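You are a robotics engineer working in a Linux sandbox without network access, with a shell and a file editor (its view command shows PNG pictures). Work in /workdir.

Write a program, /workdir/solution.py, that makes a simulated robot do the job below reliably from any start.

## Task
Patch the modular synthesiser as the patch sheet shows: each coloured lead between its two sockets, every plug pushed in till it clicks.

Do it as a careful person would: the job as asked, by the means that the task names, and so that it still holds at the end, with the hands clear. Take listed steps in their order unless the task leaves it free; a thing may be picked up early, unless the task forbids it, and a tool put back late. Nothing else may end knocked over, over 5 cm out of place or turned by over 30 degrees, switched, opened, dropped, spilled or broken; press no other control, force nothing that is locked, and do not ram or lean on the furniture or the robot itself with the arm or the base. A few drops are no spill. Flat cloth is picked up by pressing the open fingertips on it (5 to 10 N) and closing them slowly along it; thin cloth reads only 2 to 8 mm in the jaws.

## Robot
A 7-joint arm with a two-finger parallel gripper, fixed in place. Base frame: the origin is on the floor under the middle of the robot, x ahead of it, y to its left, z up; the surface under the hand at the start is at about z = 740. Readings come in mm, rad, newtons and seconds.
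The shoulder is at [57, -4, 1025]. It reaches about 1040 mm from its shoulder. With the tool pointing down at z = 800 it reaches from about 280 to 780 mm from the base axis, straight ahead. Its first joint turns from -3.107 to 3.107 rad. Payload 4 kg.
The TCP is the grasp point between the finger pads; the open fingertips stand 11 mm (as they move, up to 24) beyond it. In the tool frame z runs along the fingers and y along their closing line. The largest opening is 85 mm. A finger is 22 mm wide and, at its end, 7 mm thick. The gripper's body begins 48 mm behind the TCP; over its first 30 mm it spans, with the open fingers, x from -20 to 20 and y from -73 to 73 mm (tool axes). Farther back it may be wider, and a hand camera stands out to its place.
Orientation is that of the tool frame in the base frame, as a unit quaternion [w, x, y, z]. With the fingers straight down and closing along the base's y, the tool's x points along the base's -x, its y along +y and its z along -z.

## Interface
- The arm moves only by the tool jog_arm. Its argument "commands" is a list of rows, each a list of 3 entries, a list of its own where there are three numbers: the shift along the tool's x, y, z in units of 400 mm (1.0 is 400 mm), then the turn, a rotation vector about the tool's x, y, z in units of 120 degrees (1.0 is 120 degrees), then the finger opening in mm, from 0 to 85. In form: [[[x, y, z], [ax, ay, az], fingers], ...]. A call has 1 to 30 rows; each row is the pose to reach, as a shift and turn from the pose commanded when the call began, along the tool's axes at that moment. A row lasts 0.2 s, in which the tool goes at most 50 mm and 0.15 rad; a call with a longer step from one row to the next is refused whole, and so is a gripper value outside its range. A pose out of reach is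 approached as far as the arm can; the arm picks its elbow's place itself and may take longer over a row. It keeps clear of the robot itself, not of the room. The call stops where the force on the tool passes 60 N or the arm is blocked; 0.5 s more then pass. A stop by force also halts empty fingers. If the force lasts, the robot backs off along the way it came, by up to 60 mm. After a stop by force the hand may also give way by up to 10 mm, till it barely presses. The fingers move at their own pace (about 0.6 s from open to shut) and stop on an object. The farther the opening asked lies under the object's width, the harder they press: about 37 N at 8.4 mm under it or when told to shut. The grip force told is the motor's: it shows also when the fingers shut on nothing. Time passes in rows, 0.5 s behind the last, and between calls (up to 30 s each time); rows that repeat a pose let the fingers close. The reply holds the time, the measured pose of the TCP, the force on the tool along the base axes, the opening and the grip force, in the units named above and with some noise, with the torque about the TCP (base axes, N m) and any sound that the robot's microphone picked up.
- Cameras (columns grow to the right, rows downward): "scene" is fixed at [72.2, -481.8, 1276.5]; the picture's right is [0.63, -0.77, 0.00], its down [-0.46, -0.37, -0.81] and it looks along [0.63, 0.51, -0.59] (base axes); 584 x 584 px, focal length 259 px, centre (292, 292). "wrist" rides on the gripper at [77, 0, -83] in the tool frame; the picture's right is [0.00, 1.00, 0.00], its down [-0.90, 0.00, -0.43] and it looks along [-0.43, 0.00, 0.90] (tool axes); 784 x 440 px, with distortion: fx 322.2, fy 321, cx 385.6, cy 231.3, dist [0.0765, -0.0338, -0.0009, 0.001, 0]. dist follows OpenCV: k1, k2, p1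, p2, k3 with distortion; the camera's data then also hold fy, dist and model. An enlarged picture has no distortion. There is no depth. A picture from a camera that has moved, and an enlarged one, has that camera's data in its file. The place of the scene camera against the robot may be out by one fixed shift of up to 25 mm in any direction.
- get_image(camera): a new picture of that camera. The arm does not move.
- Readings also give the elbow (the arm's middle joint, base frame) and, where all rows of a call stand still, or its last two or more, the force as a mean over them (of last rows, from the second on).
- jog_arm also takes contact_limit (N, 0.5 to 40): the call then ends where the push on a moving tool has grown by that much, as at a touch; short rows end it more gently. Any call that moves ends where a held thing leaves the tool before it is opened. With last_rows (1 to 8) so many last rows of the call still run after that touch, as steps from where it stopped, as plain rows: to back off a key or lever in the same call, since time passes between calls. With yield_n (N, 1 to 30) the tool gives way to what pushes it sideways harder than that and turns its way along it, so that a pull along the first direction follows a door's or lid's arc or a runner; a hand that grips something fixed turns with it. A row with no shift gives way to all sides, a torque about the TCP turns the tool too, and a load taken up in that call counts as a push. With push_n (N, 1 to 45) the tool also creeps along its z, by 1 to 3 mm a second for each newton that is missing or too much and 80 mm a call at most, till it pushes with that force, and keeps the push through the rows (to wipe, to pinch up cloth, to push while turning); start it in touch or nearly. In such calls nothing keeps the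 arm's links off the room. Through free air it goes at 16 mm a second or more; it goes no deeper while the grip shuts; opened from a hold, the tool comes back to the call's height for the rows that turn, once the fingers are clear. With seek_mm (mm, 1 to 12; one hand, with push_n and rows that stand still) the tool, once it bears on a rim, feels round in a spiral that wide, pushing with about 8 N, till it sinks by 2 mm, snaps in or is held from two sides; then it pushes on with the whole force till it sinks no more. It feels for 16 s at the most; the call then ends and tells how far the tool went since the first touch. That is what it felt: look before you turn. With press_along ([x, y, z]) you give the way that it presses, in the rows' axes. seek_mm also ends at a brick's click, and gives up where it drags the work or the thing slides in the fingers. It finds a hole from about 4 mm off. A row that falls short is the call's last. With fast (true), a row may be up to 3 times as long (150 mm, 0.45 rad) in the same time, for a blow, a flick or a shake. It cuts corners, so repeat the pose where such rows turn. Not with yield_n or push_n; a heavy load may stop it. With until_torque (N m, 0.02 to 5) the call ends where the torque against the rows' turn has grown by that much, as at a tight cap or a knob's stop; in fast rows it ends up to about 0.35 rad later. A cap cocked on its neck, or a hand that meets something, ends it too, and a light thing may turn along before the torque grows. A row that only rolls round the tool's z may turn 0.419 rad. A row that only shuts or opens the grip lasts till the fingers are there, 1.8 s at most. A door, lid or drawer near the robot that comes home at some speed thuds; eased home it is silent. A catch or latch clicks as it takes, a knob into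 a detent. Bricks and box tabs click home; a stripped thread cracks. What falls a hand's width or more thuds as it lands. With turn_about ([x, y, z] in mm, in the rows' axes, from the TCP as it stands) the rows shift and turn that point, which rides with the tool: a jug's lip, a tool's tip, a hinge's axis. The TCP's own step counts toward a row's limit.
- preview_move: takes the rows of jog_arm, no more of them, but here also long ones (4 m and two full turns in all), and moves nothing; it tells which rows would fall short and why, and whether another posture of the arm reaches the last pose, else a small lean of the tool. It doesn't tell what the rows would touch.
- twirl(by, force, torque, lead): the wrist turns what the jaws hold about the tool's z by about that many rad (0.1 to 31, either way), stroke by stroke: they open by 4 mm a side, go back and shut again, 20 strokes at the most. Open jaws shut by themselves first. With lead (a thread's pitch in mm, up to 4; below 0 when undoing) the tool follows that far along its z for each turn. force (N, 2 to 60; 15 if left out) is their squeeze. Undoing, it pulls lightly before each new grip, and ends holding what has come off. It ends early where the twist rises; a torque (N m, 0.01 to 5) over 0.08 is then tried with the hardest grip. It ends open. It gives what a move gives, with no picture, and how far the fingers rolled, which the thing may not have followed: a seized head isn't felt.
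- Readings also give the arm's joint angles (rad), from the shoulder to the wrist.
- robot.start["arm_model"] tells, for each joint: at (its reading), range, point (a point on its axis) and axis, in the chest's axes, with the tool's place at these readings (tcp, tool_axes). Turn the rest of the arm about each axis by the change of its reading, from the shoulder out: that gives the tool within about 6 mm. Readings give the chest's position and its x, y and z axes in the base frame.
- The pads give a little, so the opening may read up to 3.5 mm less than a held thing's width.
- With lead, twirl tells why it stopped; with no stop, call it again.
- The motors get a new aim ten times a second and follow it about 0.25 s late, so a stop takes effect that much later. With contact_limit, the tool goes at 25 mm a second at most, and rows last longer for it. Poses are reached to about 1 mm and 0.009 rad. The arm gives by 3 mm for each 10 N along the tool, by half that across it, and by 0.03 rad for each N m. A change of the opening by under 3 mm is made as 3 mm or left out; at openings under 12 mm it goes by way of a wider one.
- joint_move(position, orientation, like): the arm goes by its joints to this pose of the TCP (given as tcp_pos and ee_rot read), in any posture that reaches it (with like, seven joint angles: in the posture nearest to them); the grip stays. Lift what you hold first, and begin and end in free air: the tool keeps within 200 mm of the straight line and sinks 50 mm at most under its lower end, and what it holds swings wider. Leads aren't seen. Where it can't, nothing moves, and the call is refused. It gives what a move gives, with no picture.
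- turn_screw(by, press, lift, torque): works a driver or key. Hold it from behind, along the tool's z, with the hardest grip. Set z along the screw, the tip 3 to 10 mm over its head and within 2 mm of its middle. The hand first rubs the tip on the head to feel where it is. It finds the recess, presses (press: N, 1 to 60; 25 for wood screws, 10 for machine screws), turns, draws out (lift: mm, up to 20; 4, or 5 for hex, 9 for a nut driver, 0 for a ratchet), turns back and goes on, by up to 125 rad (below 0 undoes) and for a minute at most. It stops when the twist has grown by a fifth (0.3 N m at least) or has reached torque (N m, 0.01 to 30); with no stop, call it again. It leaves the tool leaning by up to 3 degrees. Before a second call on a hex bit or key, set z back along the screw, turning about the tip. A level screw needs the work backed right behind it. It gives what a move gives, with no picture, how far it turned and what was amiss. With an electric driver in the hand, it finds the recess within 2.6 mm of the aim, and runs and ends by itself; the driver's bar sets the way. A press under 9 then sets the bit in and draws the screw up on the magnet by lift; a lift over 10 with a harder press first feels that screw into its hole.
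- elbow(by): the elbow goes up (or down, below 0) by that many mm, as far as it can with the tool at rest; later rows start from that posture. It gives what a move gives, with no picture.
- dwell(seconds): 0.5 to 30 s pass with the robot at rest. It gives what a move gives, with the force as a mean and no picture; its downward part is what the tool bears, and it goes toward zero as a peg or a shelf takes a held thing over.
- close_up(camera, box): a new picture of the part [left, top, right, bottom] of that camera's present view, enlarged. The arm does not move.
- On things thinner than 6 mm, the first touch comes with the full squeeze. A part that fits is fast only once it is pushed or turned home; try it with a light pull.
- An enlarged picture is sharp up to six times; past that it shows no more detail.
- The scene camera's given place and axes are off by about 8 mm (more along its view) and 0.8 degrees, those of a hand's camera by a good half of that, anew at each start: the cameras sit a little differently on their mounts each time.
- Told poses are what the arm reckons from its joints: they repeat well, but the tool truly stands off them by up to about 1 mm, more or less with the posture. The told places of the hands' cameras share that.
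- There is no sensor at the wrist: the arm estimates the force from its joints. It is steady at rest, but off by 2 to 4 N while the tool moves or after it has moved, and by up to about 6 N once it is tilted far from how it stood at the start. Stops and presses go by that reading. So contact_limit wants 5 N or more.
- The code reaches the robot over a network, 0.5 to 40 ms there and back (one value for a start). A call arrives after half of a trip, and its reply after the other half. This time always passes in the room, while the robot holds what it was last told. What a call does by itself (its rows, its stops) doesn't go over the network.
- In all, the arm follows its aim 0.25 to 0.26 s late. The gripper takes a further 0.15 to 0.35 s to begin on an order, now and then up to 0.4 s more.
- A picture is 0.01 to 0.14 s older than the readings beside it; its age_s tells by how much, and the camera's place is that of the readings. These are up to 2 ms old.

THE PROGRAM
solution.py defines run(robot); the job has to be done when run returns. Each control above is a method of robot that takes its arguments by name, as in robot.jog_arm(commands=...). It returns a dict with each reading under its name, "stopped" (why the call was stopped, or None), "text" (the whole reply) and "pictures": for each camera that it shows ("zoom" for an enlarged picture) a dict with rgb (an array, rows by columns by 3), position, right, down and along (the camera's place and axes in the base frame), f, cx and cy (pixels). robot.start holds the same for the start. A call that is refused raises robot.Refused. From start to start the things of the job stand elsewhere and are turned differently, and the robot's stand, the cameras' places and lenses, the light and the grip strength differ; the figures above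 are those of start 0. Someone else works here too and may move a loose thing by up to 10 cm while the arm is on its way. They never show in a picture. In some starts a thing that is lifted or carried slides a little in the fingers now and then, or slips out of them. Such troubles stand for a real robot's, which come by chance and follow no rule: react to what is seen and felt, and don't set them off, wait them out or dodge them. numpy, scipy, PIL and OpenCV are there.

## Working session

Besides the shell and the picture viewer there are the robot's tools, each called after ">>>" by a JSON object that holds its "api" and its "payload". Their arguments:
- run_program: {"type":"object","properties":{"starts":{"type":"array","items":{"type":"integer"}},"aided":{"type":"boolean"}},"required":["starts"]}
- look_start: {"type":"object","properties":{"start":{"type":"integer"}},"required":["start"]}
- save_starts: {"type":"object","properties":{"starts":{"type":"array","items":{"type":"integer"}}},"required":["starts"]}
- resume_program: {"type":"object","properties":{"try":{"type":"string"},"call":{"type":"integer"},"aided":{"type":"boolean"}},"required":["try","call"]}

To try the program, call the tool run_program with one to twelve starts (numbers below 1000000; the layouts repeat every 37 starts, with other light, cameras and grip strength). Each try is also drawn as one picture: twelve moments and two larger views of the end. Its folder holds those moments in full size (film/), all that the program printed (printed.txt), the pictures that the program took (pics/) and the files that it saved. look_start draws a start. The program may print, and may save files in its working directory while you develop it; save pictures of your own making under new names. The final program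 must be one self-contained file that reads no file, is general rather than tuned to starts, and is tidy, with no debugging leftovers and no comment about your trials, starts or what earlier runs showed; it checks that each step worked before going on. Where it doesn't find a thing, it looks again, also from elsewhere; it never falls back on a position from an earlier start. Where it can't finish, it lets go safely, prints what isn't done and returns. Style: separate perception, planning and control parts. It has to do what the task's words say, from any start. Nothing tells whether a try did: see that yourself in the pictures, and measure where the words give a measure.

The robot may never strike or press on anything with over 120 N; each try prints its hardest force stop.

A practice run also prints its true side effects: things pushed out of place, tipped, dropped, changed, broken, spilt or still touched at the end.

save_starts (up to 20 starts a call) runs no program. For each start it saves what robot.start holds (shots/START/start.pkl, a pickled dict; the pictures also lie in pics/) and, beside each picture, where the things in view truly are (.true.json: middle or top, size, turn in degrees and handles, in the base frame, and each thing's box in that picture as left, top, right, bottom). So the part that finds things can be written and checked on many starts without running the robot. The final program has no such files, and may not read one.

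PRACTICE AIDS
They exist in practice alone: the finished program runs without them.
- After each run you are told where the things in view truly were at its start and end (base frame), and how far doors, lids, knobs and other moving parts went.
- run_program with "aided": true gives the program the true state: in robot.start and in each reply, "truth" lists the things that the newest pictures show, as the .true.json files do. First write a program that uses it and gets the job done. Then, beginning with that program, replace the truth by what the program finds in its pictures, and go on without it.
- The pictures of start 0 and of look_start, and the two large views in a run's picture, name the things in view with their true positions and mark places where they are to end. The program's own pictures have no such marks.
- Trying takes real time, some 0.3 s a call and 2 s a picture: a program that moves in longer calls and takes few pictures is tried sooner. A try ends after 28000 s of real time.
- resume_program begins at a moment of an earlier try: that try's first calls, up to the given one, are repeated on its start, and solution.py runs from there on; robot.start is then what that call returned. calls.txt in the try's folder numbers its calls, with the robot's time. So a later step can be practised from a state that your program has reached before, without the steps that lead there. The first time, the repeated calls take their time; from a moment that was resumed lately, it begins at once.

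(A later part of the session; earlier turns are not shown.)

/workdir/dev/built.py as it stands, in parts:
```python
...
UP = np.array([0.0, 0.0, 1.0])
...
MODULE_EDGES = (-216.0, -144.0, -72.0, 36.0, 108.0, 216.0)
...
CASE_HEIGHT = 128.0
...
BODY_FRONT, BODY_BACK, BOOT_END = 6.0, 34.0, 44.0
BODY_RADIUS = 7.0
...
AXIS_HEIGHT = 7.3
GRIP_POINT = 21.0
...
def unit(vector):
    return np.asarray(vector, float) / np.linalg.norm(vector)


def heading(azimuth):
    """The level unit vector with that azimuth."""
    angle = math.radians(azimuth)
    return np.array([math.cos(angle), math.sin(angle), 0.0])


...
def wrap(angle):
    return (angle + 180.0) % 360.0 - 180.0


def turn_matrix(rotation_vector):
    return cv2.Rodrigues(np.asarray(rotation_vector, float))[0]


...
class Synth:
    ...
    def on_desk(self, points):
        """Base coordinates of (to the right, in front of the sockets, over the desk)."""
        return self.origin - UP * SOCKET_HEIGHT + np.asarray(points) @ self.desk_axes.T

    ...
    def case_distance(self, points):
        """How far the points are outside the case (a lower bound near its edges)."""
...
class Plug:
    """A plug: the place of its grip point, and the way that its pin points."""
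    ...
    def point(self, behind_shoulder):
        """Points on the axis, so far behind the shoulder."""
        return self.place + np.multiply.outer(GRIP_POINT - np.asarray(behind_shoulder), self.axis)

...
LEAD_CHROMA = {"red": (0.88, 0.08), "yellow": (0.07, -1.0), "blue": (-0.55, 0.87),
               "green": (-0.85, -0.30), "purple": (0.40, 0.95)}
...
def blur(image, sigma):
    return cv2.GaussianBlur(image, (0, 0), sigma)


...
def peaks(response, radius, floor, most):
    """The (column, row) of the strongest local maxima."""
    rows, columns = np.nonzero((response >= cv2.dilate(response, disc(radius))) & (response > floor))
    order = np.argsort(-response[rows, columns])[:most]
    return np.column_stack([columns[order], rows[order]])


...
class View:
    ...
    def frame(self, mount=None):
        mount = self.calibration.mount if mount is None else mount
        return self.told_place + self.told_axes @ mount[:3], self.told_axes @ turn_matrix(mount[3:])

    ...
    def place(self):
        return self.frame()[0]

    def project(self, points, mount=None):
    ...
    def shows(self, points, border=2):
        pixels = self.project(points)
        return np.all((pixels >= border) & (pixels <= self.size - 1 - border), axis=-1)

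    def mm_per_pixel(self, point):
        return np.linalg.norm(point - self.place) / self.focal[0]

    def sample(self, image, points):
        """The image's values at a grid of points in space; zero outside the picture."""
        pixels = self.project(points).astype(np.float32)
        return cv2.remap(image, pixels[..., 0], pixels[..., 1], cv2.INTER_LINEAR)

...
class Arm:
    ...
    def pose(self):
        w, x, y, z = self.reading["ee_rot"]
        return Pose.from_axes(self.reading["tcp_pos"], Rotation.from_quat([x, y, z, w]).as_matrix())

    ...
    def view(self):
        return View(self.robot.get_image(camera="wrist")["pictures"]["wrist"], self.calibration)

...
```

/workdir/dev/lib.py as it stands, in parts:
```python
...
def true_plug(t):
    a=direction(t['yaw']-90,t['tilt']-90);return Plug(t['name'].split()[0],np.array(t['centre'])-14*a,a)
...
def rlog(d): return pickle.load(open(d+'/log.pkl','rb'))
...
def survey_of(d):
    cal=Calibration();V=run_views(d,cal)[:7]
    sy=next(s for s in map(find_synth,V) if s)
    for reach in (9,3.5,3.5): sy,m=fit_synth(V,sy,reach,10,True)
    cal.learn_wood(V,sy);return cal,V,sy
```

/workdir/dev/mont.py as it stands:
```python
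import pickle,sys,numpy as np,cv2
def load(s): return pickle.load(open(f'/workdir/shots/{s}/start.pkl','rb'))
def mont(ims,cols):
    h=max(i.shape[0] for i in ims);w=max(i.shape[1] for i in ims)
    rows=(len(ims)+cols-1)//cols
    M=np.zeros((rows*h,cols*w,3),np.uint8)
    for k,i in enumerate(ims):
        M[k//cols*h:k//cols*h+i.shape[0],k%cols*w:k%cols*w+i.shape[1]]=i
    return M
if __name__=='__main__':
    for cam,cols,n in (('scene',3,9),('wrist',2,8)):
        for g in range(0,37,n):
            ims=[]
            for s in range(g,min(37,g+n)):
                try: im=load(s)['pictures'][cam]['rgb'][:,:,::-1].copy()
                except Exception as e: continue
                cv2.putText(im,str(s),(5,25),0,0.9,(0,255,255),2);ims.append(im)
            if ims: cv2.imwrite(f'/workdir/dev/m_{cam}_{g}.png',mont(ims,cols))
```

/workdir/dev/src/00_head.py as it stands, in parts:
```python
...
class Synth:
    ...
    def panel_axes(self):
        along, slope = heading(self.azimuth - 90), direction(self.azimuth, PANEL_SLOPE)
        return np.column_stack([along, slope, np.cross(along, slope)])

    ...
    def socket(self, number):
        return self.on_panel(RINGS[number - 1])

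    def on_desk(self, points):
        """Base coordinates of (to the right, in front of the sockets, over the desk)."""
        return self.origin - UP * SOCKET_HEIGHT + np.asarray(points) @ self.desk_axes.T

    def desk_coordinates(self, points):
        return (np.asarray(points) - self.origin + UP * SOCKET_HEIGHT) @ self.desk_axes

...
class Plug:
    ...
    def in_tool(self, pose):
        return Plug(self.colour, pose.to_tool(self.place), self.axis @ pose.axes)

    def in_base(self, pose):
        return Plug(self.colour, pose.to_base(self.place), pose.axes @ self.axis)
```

View /workdir/dev/o.png

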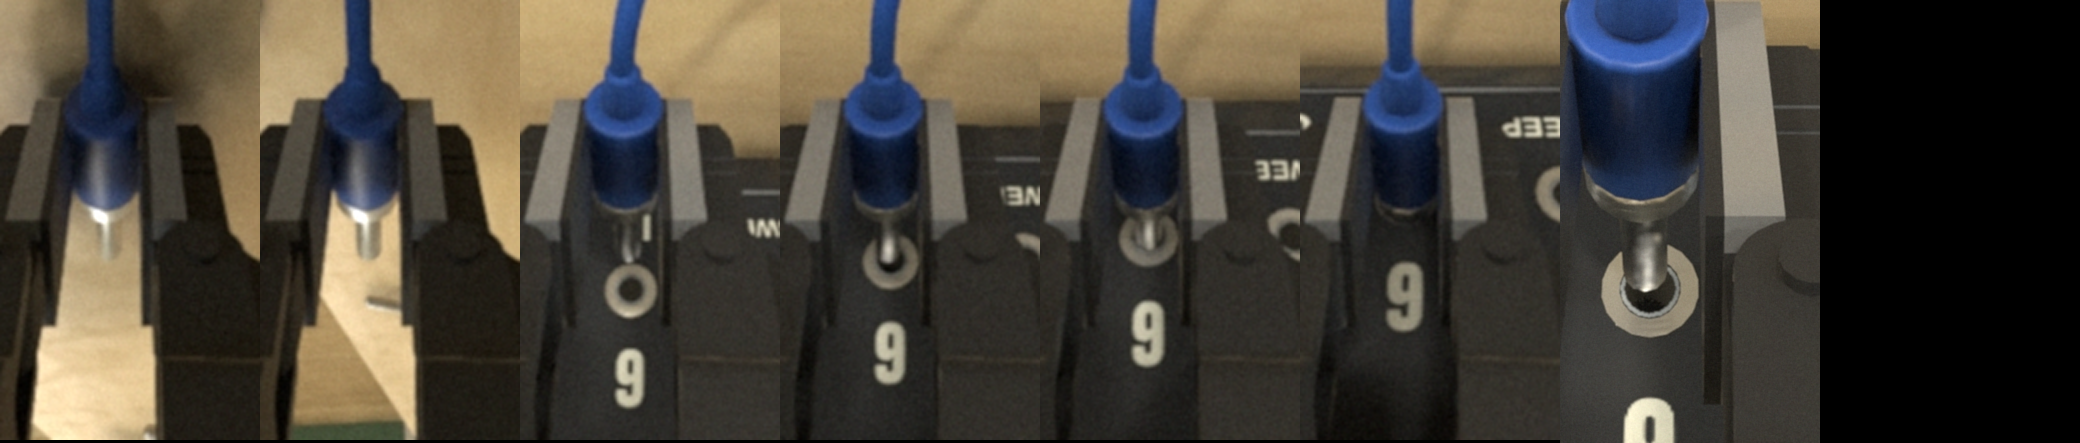

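```bash
cd /workdir/dev; cat > src/35_plugs.py <<'E'


# =============================================================================
# Perception: plugs
# =============================================================================

def grid(*axes):
    return np.array(list(itertools.product(*axes)), float)


# Points of a plug seen from above, as (behind the shoulder, aside), that have its colour or have not.
PLUG_BODY = grid((9, 14, 20, 26, 31), (-4.5, 0, 4.5))
PLUG_BOOT = grid((38, 42, 46), (0,))
PLUG_FLANKS = grid((10, 20, 30), (-13, 13))
PLUG_BOOT_FLANKS = grid((43, 47), (-8, 8))
PLUG_PIN = grid((-1, -6, -12), (-3, 0, 3))


def hidden_by_synth(view, synth, points):
    """Whether the case, or the room that seated plugs take, lies between the camera and the points."""
    points = np.asarray(points)
    rise = np.arange(4.0, CASE_HEIGHT, 8).reshape(-1, *[1] * points.ndim)
    line = points + (view.place - points) * rise / np.maximum(view.place[2] - points[..., 2:], 1)
    along, slope, outward = np.moveaxis((line - synth.origin) @ synth.panel_axes, -1, 0)
    seated = (np.abs(along) < MODULE_EDGES[-1]) & (np.abs(slope) < 9) & (outward < BODY_BACK)
    return np.any((synth.case_distance(line) < 2) | seated, axis=0)


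def plug_on_desk(view, colour, spot):
    """The level plug near that spot that best fits the colours, and how well it does (0 to 1)."""
    trials = grid(np.arange(0, 360, 10), np.arange(-8, 9, 2), (-2, 0, 2))
    angles = np.radians(trials[:, 0])
    axes = np.column_stack([np.cos(angles), np.sin(angles), 0 * angles])
    sides = np.cross(UP, axes)
    places = spot + axes * trials[:, 1:2] + sides * trials[:, 2:]

    def share(pattern):
        points = (places[:, None] + axes[:, None] * (GRIP_POINT - pattern[:, :1])
                  + sides[:, None] * pattern[:, 1:])
        return view.sample(view.colour(colour), points).mean(axis=1)

    scores = (0.7 * share(PLUG_BODY) + 0.3 * share(PLUG_BOOT) - 0.6 * share(PLUG_PIN)
              - 0.4 * share(PLUG_FLANKS) - 0.3 * share(PLUG_BOOT_FLANKS))
    best = scores.argmax()
    return Plug(colour, places[best], axes[best]), scores[best]


def body_outline(plug, eye):
    """Points on the outline of a plug's coloured body as seen from the eye, and their neighbours along it."""
    aside = unit(np.cross(plug.axis, eye - plug.place))
    toward = np.cross(aside, plug.axis)
    from_behind = (eye - plug.point(BODY_BACK)) @ plug.axis < 0
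    back_arc = np.array((104, 114, 124, 134) if from_behind else (44, 52, 60, 68))
    sides = grid(np.linspace(BODY_FRONT + 3, BODY_BACK - 3, 6), (-87, 87))
    rims = np.vstack([grid((BODY_FRONT,), np.linspace(-56, 56, 8)), grid((BODY_BACK,), [*back_arc, *-back_arc])])

    def on_body(stations):
        angles = np.radians(stations[:, 1:])
        return plug.point(stations[:, 0]) + BODY_RADIUS * (toward * np.cos(angles) + aside * np.sin(angles))

    return on_body(np.vstack([sides, rims])), on_body(np.vstack([sides + (1, 0), rims + (0, 2)]))


def match_outline(view, plug, reach):
    """For each point of the outline: its outward normal, the nearest edge of the colour, and whether it is one."""
    points, neighbours = map(view.project, body_outline(plug, view.place))
    normals = (neighbours - points) @ [[0, 1], [-1, 0]]
    normals /= np.linalg.norm(normals, axis=1, keepdims=True) + 1e-9
    normals *= np.sign(np.sum(normals * (points - points.mean(axis=0)), axis=1, keepdims=True))
    scale = view.mm_per_pixel(plug.place)
    gap = max(1.0, 0.4 / scale)
    offsets = np.arange(-math.ceil(2 * reach / scale / gap) - 2, math.ceil(2 * reach / scale / gap) + 3) * gap / 2
    lines = (points[:, None] + normals[:, None] * offsets[:, None]).astype(np.float32)
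    colour = cv2.remap(view.colour(plug.colour), lines[..., 0], lines[..., 1], cv2.INTER_LINEAR)
    falls = np.maximum(colour[:, :-4] - colour[:, 4:], 0)
    offsets = offsets[2:-2]
    steepest = offsets[np.argmax(falls * (1 - 0.4 * np.abs(offsets) / offsets[-1]), axis=1)]
    weights = falls * (np.abs(offsets - steepest[:, None]) < 1.2 * gap) + 1e-9
    edges = points + normals * (weights @ offsets / weights.sum(axis=1))[:, None]
    return normals, edges, weights.max(axis=1) > 0.3


def fit_plug(views, plug, frame, doubt, reaches=(4.0, 2.0, 1.2)):
    """Fit a plug to its outline in the views; returns the fit and the share of the outline that agrees.

    The doubt is how far it may lie off the given one: along the frame's three axes (mm), and
    turned about the frame's second and third (degrees).
    """
    doubt = np.array(doubt, float)
    values = np.zeros(5)

    def moved(change):
        change = change * doubt
        return Plug(plug.colour, plug.place + frame @ change[:3],
                    turn_matrix(frame[:, 1:] @ np.radians(change[3:])) @ plug.axis)

    def errors(change):
        trial = moved(change)
        return np.concatenate([
            np.sum(normals * (view.project(body_outline(trial, view.place)[0]) - edges), axis=1)
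            * view.mm_per_pixel(trial.place) for view, (normals, edges, _) in zip(views, matches)])

    for reach in reaches:
        matches = [match_outline(view, moved(values), reach) for view in views]
        found = np.concatenate([match[2] for match in matches])
        misses = errors(values)
        slopes = np.column_stack([(errors(values + step) - misses) / 0.01 for step in 0.01 * np.eye(5)])
        step = np.zeros(5)
        for tolerance in (reach, reach / 2, reach / 4):
            weights = found / (1 + ((misses + slopes @ step) / tolerance) ** 2) / 0.5 ** 2
            step = -np.linalg.solve((slopes.T * weights) @ slopes + np.eye(5), (slopes.T * weights) @ misses + values)
        values = values + step
    leeway = 0.4 + 0.5 * max(view.mm_per_pixel(plug.place) for view in views)
    return moved(values), float(np.mean(found & (np.abs(errors(values)) < leeway)))


def level_frame(azimuth):
    return np.column_stack([heading(azimuth), heading(azimuth + 90), UP])


def loose_plugs(view, synth, colour):
    """The plugs of that colour that one picture shows on the desk, each with a score."""
    spots = synth.on_desk(desk_grid(AXIS_HEIGHT))
    body = blur(view.sample(view.colour(colour), spots), 3.5 / DESK_CELL)
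    found = []
    for column, row in peaks(body, int(12 / DESK_CELL), 0.5, 16):
        spot = spots[row, column]
        if not view.shows(spot, border=4) or hidden_by_synth(view, synth, spot):
            continue
        plug, score = plug_on_desk(view, colour, spot)
        if score > 0.4:
            plug, agreement = fit_plug([view], plug, level_frame(plug.azimuth), (5, 5, 0.5, 3, 15))
            if agreement > 0.5 and view.shows(plug.point([0, BOOT_END])).all():
                found.append((score * agreement, plug))
    return found


def distinct_plugs(scored):
    """The best of each group of sightings of one plug, best first."""
    plugs = []
    for _, plug in sorted(scored, key=lambda sighting: -sighting[0]):
        if all(np.linalg.norm(plug.place - other.place) > 13 for other in plugs):
            plugs.append(plug)
    return plugs
E
cat > src/34_desk.py <<'E'


# =============================================================================
# Perception: the desk
# =============================================================================

DESK_CELL = 2.0
DESK_RIGHT, DESK_FRONT = np.arange(-660, 661, DESK_CELL), np.arange(-220, 401, DESK_CELL)


def desk_grid(height):
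    """The desk coordinates of the cells of a map, at that height."""
    right, front = np.meshgrid(DESK_RIGHT, DESK_FRONT)
    return np.stack([right, front, np.full_like(right, height)], axis=-1)
E
cat > t.py <<'E'
from lib import *
for d in sorted(glob.glob('/workdir/runs/007_*')):
    cal,V,sy=survey_of(d);t=time.time();L=rlog(d)
    T={}
    for n,k,r in L:
        for x in r.get('truth',[]):
            if 'plug' in x['name']: T[(x['name'],tuple(np.round(np.array(x['centre'])/8)))]=true_plug(x)
    T=list(T.values());print(d,len(T))
    for c in LEAD_CHROMA:
        out=[]
        for i,v in enumerate(V):
            for sc,p in loose_plugs(v,sy,c):
                q=min((q for q in T if q.colour==c),key=lambda q:np.linalg.norm(q.place-p.place))
                e=level_frame(q.azimuth).T@(p.place-q.place)
                out.append(f'{i}:{sc:.2f}({e[0]:.0f},{e[1]:.0f},{wrap(p.azimuth-q.azimuth):.0f})')
        print('  ',c[:3],' '.join(out))
    print(time.time()-t)
E
python t.py
```

```text
/workdir/runs/007_start1 10
   red 0:0.79(-1,0,1) 0:0.70(-1,1,-1) 2:0.85(0,1,-3) 2:0.85(-0,1,-0) 3:1.00(-1,-0,0) 3:1.00(-1,-0,1) 5:1.00(-0,-0,0) 6:1.00(-1,-0,1) 6:1.00(-1,-0,1)
   yel 0:0.98(-1,-1,2) 0:0.97(-1,-0,1) 1:1.00(-2,0,-2) 1:0.94(-2,-0,-1) 5:0.64(-2,-0,-10) 5:0.69(-3,-1,-7)
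   blu 0:0.79(0,2,-5) 0:0.96(1,1,-5) 2:1.00(1,1,7) 2:0.96(1,0,5) 3:0.98(0,1,-1) 3:0.98(0,-0,0) 5:0.89(1,-1,0) 5:0.85(1,1,1)
   gre 0:0.86(1,1,0) 0:0.88(0,1,0) 1:1.00(1,0,0) 1:1.00(-0,1,0) 3:1.00(0,0,2) 3:1.00(1,0,2) 5:0.84(1,-0,4) 5:0.94(1,-1,3)
   pur 3:0.99(-1,1,-3) 3:0.97(-1,1,-3) 6:0.83(0,1,-2) 6:0.81(-0,1,-2)
1.7662792205810547
/workdir/runs/007_start13 10
   red 0:0.98(1,0,1) 0:0.99(1,1,0) 2:0.81(1,2,-1) 2:0.87(-0,2,1) 3:0.99(1,1,-2) 3:0.99(1,2,-2) 6:0.99(1,0,1) 6:0.97(0,1,0)
   yel 1:0.99(-1,0,-0) 1:0.96(-0,-0,-1) 3:0.82(0,-1,2) 3:0.63(-2,0,3) 5:0.34(-10,-3,-159) 5:0.58(1,-0,5) 5:0.57(0,-4,-38) 5:0.64(0,-3,-41)
   blu 0:0.93(1,-1,1) 2:0.98(3,-0,4) 2:0.93(3,0,6) 3:0.86(2,0,-3) 3:0.97(1,-0,-1) 5:0.99(1,-0,-1) 6:0.97(1,-0,-0)
   gre 1:0.97(1,-0,-0) 1:0.98(1,0,0) 3:0.98(1,-0,1) 3:0.99(1,-0,1) 5:0.93(0,-1,-0)
   pur 0:0.99(1,1,-2) 0:0.99(1,1,-2) 2:0.71(2,5,-10) 2:0.67(2,3,-16) 3:0.93(1,2,-6) 3:0.97(2,2,-6) 6:0.94(1,1,-2) 6:0.93(1,1,-2)
1.8067610263824463
/workdir/runs/007_start14 10
   red 0:1.00(-1,-1,-1) 1:1.00(-1,-1,-1) 3:0.79(0,1,-9) 3:0.82(-1,1,-4) 4:1.00(-0,-1,-1) 4:1.00(-1,-1,-1)
   yel 2:0.99(-1,-3,1) 2:0.98(-1,-3,-1) 4:0.95(1,-2,4) 4:0.91(-0,-2,3) 6:0.45(-8,-2,-138)
   blu 2:1.00(-0,1,2) 3:0.98(0,2,2) 3:1.00(1,1,-0) 4:1.00(-2,1,-4) 4:1.00(-1,1,-2) 6:0.92(-0,2,-4) 6:1.00(-0,1,-2)
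   gre 2:0.88(0,-3,1) 2:0.92(1,-3,1) 3:1.00(1,-2,2) 4:0.94(1,-3,6) 4:0.47(9,-2,33)
   pur 0:0.99(-2,-0,-1) 0:0.99(-2,-1,-2) 1:0.99(-2,-0,-2) 1:0.97(-2,-0,-5) 4:0.95(-1,0,-7) 4:0.92(-1,1,-8)
1.494840383529663
/workdir/runs/007_start2 10
   red 0:0.97(-0,1,-3) 0:0.97(-0,1,-3) 2:0.73(-1,3,-5) 2:0.71(1,2,-13) 3:1.00(-0,1,-3) 3:1.00(-1,1,-1) 6:0.99(-1,1,-1) 6:1.00(-1,1,0)
   yel 1:0.99(-1,0,1) 1:0.99(-2,0,-3) 3:0.83(-1,1,0) 5:0.50(-9,-1,-149)
   blu 0:0.94(1,1,-1) 0:0.93(1,1,-3) 2:0.79(1,2,7) 2:0.93(1,1,5) 3:1.00(1,1,-1) 3:0.96(1,1,-2) 5:0.89(1,1,1) 5:0.85(1,1,1)
   gre 1:0.98(-0,1,0) 1:0.99(-1,1,-0) 3:1.00(0,1,2) 3:0.99(-0,1,1) 5:0.76(1,1,7) 5:0.85(0,1,3)
   pur 0:0.95(3,3,-3) 0:0.48(-9,3,-9) 2:0.74(3,4,26) 2:0.25(4,-9,-123) 3:0.84(0,2,-8) 3:0.90(2,2,-17) 6:0.95(1,3,-6) 6:0.99(0,2,-4)
1.6902577877044678
/workdir/runs/007_start24 10
   red 0:0.99(1,-1,-6) 0:0.98(-0,0,-5) 2:0.71(-0,1,-5) 2:0.65(2,-1,-13) 3:1.00(-0,-1,-2) 3:0.99(-1,0,-2) 6:1.00(-0,-1,0) 6:1.00(-1,-0,0)
   yel 0:0.84(-0,-0,1) 0:0.84(1,-1,1) 1:0.96(1,-1,3) 1:0.98(-1,-0,-0) 3:0.76(1,-0,5) 3:0.75(-2,0,-5) 5:0.53(0,-1,10) 5:0.53(-0,-1,9)
   blu 0:0.98(-1,0,-1) 0:0.97(-0,0,-4) 2:0.98(-0,-0,-3) 2:0.94(0,-0,-5) 3:0.92(-1,0,0) 3:1.00(-1,0,1) 5:1.00(-1,0,-1)
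   gre 0:0.98(0,-1,1) 0:0.98(1,-1,2) 1:0.97(0,-1,1) 1:0.92(1,-1,1) 3:0.99(1,-0,4) 3:0.91(1,-1,5)
   pur 0:0.66(-1,1,-3) 2:0.75(-6,2,152) 2:0.78(-6,3,152) 3:0.96(-1,0,-1) 6:0.99(-0,-0,-1) 6:0.99(-0,-0,-0)
1.531554937362671
/workdir/runs/007_start7 10
   red 0:0.95(-1,0,1) 0:0.94(-1,-0,-2) 2:0.89(-1,1,-6) 2:0.93(-2,0,-4) 3:1.00(-1,1,-0) 3:1.00(-1,0,0)
   yel 1:0.93(-1,-0,4) 1:0.95(-2,-0,0) 3:0.87(-1,-0,4) 3:0.73(-2,-0,4) 5:0.52(-2,0,7) 5:0.55(-1,0,12)
   blu 0:0.91(2,1,-7) 0:0.91(1,0,-3) 2:0.99(1,0,-2) 2:0.93(2,1,-1) 3:0.96(1,0,-0) 3:0.98(1,1,-1) 5:0.92(2,1,-1) 5:0.98(1,0,-0)
   gre 1:0.93(-1,-0,-0) 1:0.95(-1,-0,0) 3:0.99(-0,-1,3) 3:0.99(-0,-0,2) 5:0.68(1,-0,14) 5:0.79(0,-1,9)
   pur 0:0.61(1,0,-3) 0:0.67(-0,-0,-3) 2:0.61(-9,3,161) 2:0.59(5,-8,-59) 3:0.98(-1,0,-2) 3:0.95(-1,0,-2) 6:0.91(-1,-0,-0) 6:0.82(-1,-0,1)
1.3735723495483398
```

```bash
cd /workdir/dev; python - <<'E'
s=open('src/35_plugs.py').read()
a=s.index('def hidden_by_synth'); b=s.index('def plug_on_desk')
hid=s[a:b]; s=s[:a]+s[b:]
s=s.replace('''        if not view.shows(spot, border=4) or hidden_by_synth(view, synth, spot):
            continue
''','''        if not well_seen(view, synth, spot):
            continue
''').replace("found.append((score * agreement, plug))","found.append((score * agreement / view.mm_per_pixel(spot) ** 0.5, plug))")
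s+='''

def seated_plug(views, synth, number):
    """The colour of the plug in that socket and how far it stands out from home, or None."""
    def filled(plug):
        shares = []
        for view in views:
            outline = body_outline(plug, view.place)[0]
            inside = outline + 0.3 * (plug.place - outline)
            if view.shows(inside).all():
                shares.append(view.sample(view.colour(plug.colour), inside[None]).mean())
        return np.mean(sorted(shares)[-2:]) if shares else 0.0

    plug = max((synth.plug_at(number, colour, gap) for colour in LEAD_CHROMA for gap in (0, 7, 14, 21)), key=filled)
    if filled(plug) < 0.45:
        return None
    clear = [view for view in views if view.shows(plug.place)]
    plug, _ = fit_plug(clear, plug, synth.panel_axes[:, [2, 0, 1]], (8, 0.5, 0.5, 1, 1))
    return plug.colour, (synth.socket(number) - plug.point(0)) @ synth.inward


def held_plug(view, pose, expected):
    """The plug between the fingers, in tool axes, or None. It may have slid or turned about the closing line."""
    def fit(forward, down, turn):
        guess = Plug(expected.colour, expected.place + (forward, 0, down),
                     turn_matrix((0, math.radians(turn), 0)) @ expected.axis)
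        return fit_plug([view], guess.in_base(pose), pose.axes, (6, 1.5, 4, 10, 1))

    plug, agreement = fit(0, 0, 0)
    if agreement < 0.8:
        plug, agreement = max(itertools.starmap(fit, grid((0, -6, 6), (0, -4, 4), (0, -15, 15))), key=lambda f: f[1])
    return plug.in_tool(pose) if agreement > 0.6 else None
'''
open('src/35_plugs.py','w').write(s)
d=open('src/34_desk.py').read()
d+='\n\n'+hid+'''def well_seen(view, synth, points):
    """Whether the points of the desk are in the picture, unhidden, and not seen at a slant."""
    sight = view.place - points
    steep = sight[..., 2] > 0.55 * np.linalg.norm(sight, axis=-1)
    return view.shows(points, border=4) & steep & ~hidden_by_synth(view, synth, points)


def front_edge(views, synth, inside):
    """The desk's front edge, as a point on it and its outward normal.

    It is the line beyond the inside points along which all views show a step.
    """
    cells = synth.on_desk(desk_grid(0.0))
    steps, seen = 0.0, 0.0
    for view in views:
        shown = view.shows(cells, border=6)
        shade = cv2.GaussianBlur(np.log(view.sample(view.grey, cells) + 8), (0, 0), sigmaX=4, sigmaY=0.7)
        steps = steps + shown * np.minimum(np.abs(np.gradient(shade, axis=0)) / 0.04, 1)
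        seen = seen + shown
    inside = synth.desk_coordinates(inside)
    columns = np.arange(len(DESK_RIGHT))
    best = (0.45, 0.0, inside[:, 1].max())
    for slope in np.arange(-0.3, 0.3, 0.004):
        fronts = np.arange((inside[:, 1] - slope * inside[:, 0]).max() - 10, DESK_FRONT[-1], DESK_CELL)
        rows = np.rint((fronts[:, None] + slope * DESK_RIGHT - DESK_FRONT[0]) / DESK_CELL).astype(int)
        within = (rows >= 0) & (rows < len(DESK_FRONT))
        rows = rows * within
        support = (steps[rows, columns] * within).sum(axis=1) / ((seen[rows, columns] * within).sum(axis=1) + 100)
        if len(fronts):
            best = max(best, (support.max(), slope, fronts[support.argmax()]))
    _, slope, front = best
    print(best)
    return synth.on_desk((0, front, 0)), synth.desk_axes @ unit((-slope, 1, 0))


def lead_maps(views, synth):
    """For each colour, a map of the desk of where it shows; each cell is taken from the nearest view of it."""
    cells = synth.on_desk(desk_grid(3.0))
    coarse = cells[::4, ::4]
    nearness = []
    for view in views:
        seen = cv2.resize(well_seen(view, synth, coarse).astype(np.float32), cells.shape[1::-1]) > 0.9
        seen &= blur(view.sample(view.grey, cells), 4) > 0.35 * np.percentile(view.grey, 75)
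        nearness.append(seen / np.linalg.norm(cells - view.place, axis=-1))
    nearest, seen = np.argmax(nearness, axis=0), np.max(nearness, axis=0) > 0
    return {colour: seen * np.choose(nearest, [view.sample(view.colour(colour), cells) for view in views])
            for colour in LEAD_CHROMA}
'''
open('src/34_desk.py','w').write(d)
h=open('src/00_head.py').read()
h=h.replace('''    def on_desk(self, points):''','''    def plug_at(self, number, colour, gap=0.0):
        """A plug in line with that socket, its shoulder so far from home."""
        return Plug(colour, self.socket(number) - self.inward * (GRIP_POINT + gap), self.inward)

    def on_desk(self, points):''')
open('src/00_head.py','w').write(h)
E
cat > t.py <<'E'
from lib import *
COL={'red':(0,0,255),'yellow':(0,220,255),'blue':(255,80,0),'green':(0,200,0),'purple':(200,0,200)}
ims=[]
for d in sorted(glob.glob('/workdir/runs/007_*')):
    cal,V,sy=survey_of(d);t=time.time()
    W=[V[1],V[3],V[6]] if '14' not in d else V[:5]
    P=[p for c in LEAD_CHROMA for p in distinct_plugs([x for v in W for x in loose_plugs(v,sy,c)])]
    t1=time.time();e=front_edge(W,sy,np.array([p.point(-30) for p in P]));t2=time.time()
    M=lead_maps(W,sy);print(len(P),t1-t,t2-t1,time.time()-t2,'margin',min((e[0]-p.point(-30))@e[1] for p in P))
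    cells=sy.on_desk(desk_grid(0));im=(W[1].sample(W[1].rgb,cells)[:,:,::-1]*0.5).astype(np.float32)
    for c,m in M.items(): im=im*(1-m[...,None])+m[...,None]*COL[c]
    im[np.abs((cells-e[0])@e[1])<1]=255
    ims.append(im.astype(np.uint8))
cv2.imwrite('o.png',mont(ims,2))
E
python t.py
```

```text
(np.float64(0.8878108128279736), np.float64(-0.04399999999999976), np.float64(197.8580376279367))
10 0.6847822666168213 0.2018299102783203 0.228043794631958 margin 39.96133613088945
(np.float64(0.8327759197324415), np.float64(-0.15599999999999986), np.float64(235.62495219835907))
10 0.7094647884368896 0.20566749572753906 0.2446272373199463 margin 35.56978848709925
(np.float64(0.9225893851005936), np.float64(0.028000000000000302), np.float64(181.0349012479274))
10 0.894249439239502 0.34963512420654297 0.5247969627380371 margin 23.990597528292255
(np.float64(0.7745906663977582), np.float64(-0.13199999999999984), np.float64(252.569033299495))
10 0.6768748760223389 0.1874077320098877 0.27332472801208496 margin 61.46681364935169
(np.float64(0.8607373211834882), np.float64(0.18000000000000044), np.float64(213.56425169111162))
10 0.5308578014373779 0.286759614944458 0.31021881103515625 margin 39.3673329589478
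(np.float64(0.8639082742225105), np.float64(0.05600000000000033), np.float64(210.83551460693414))
10 0.6268513202667236 0.2669503688812256 0.3656792640686035 margin 17.971842209842208
```

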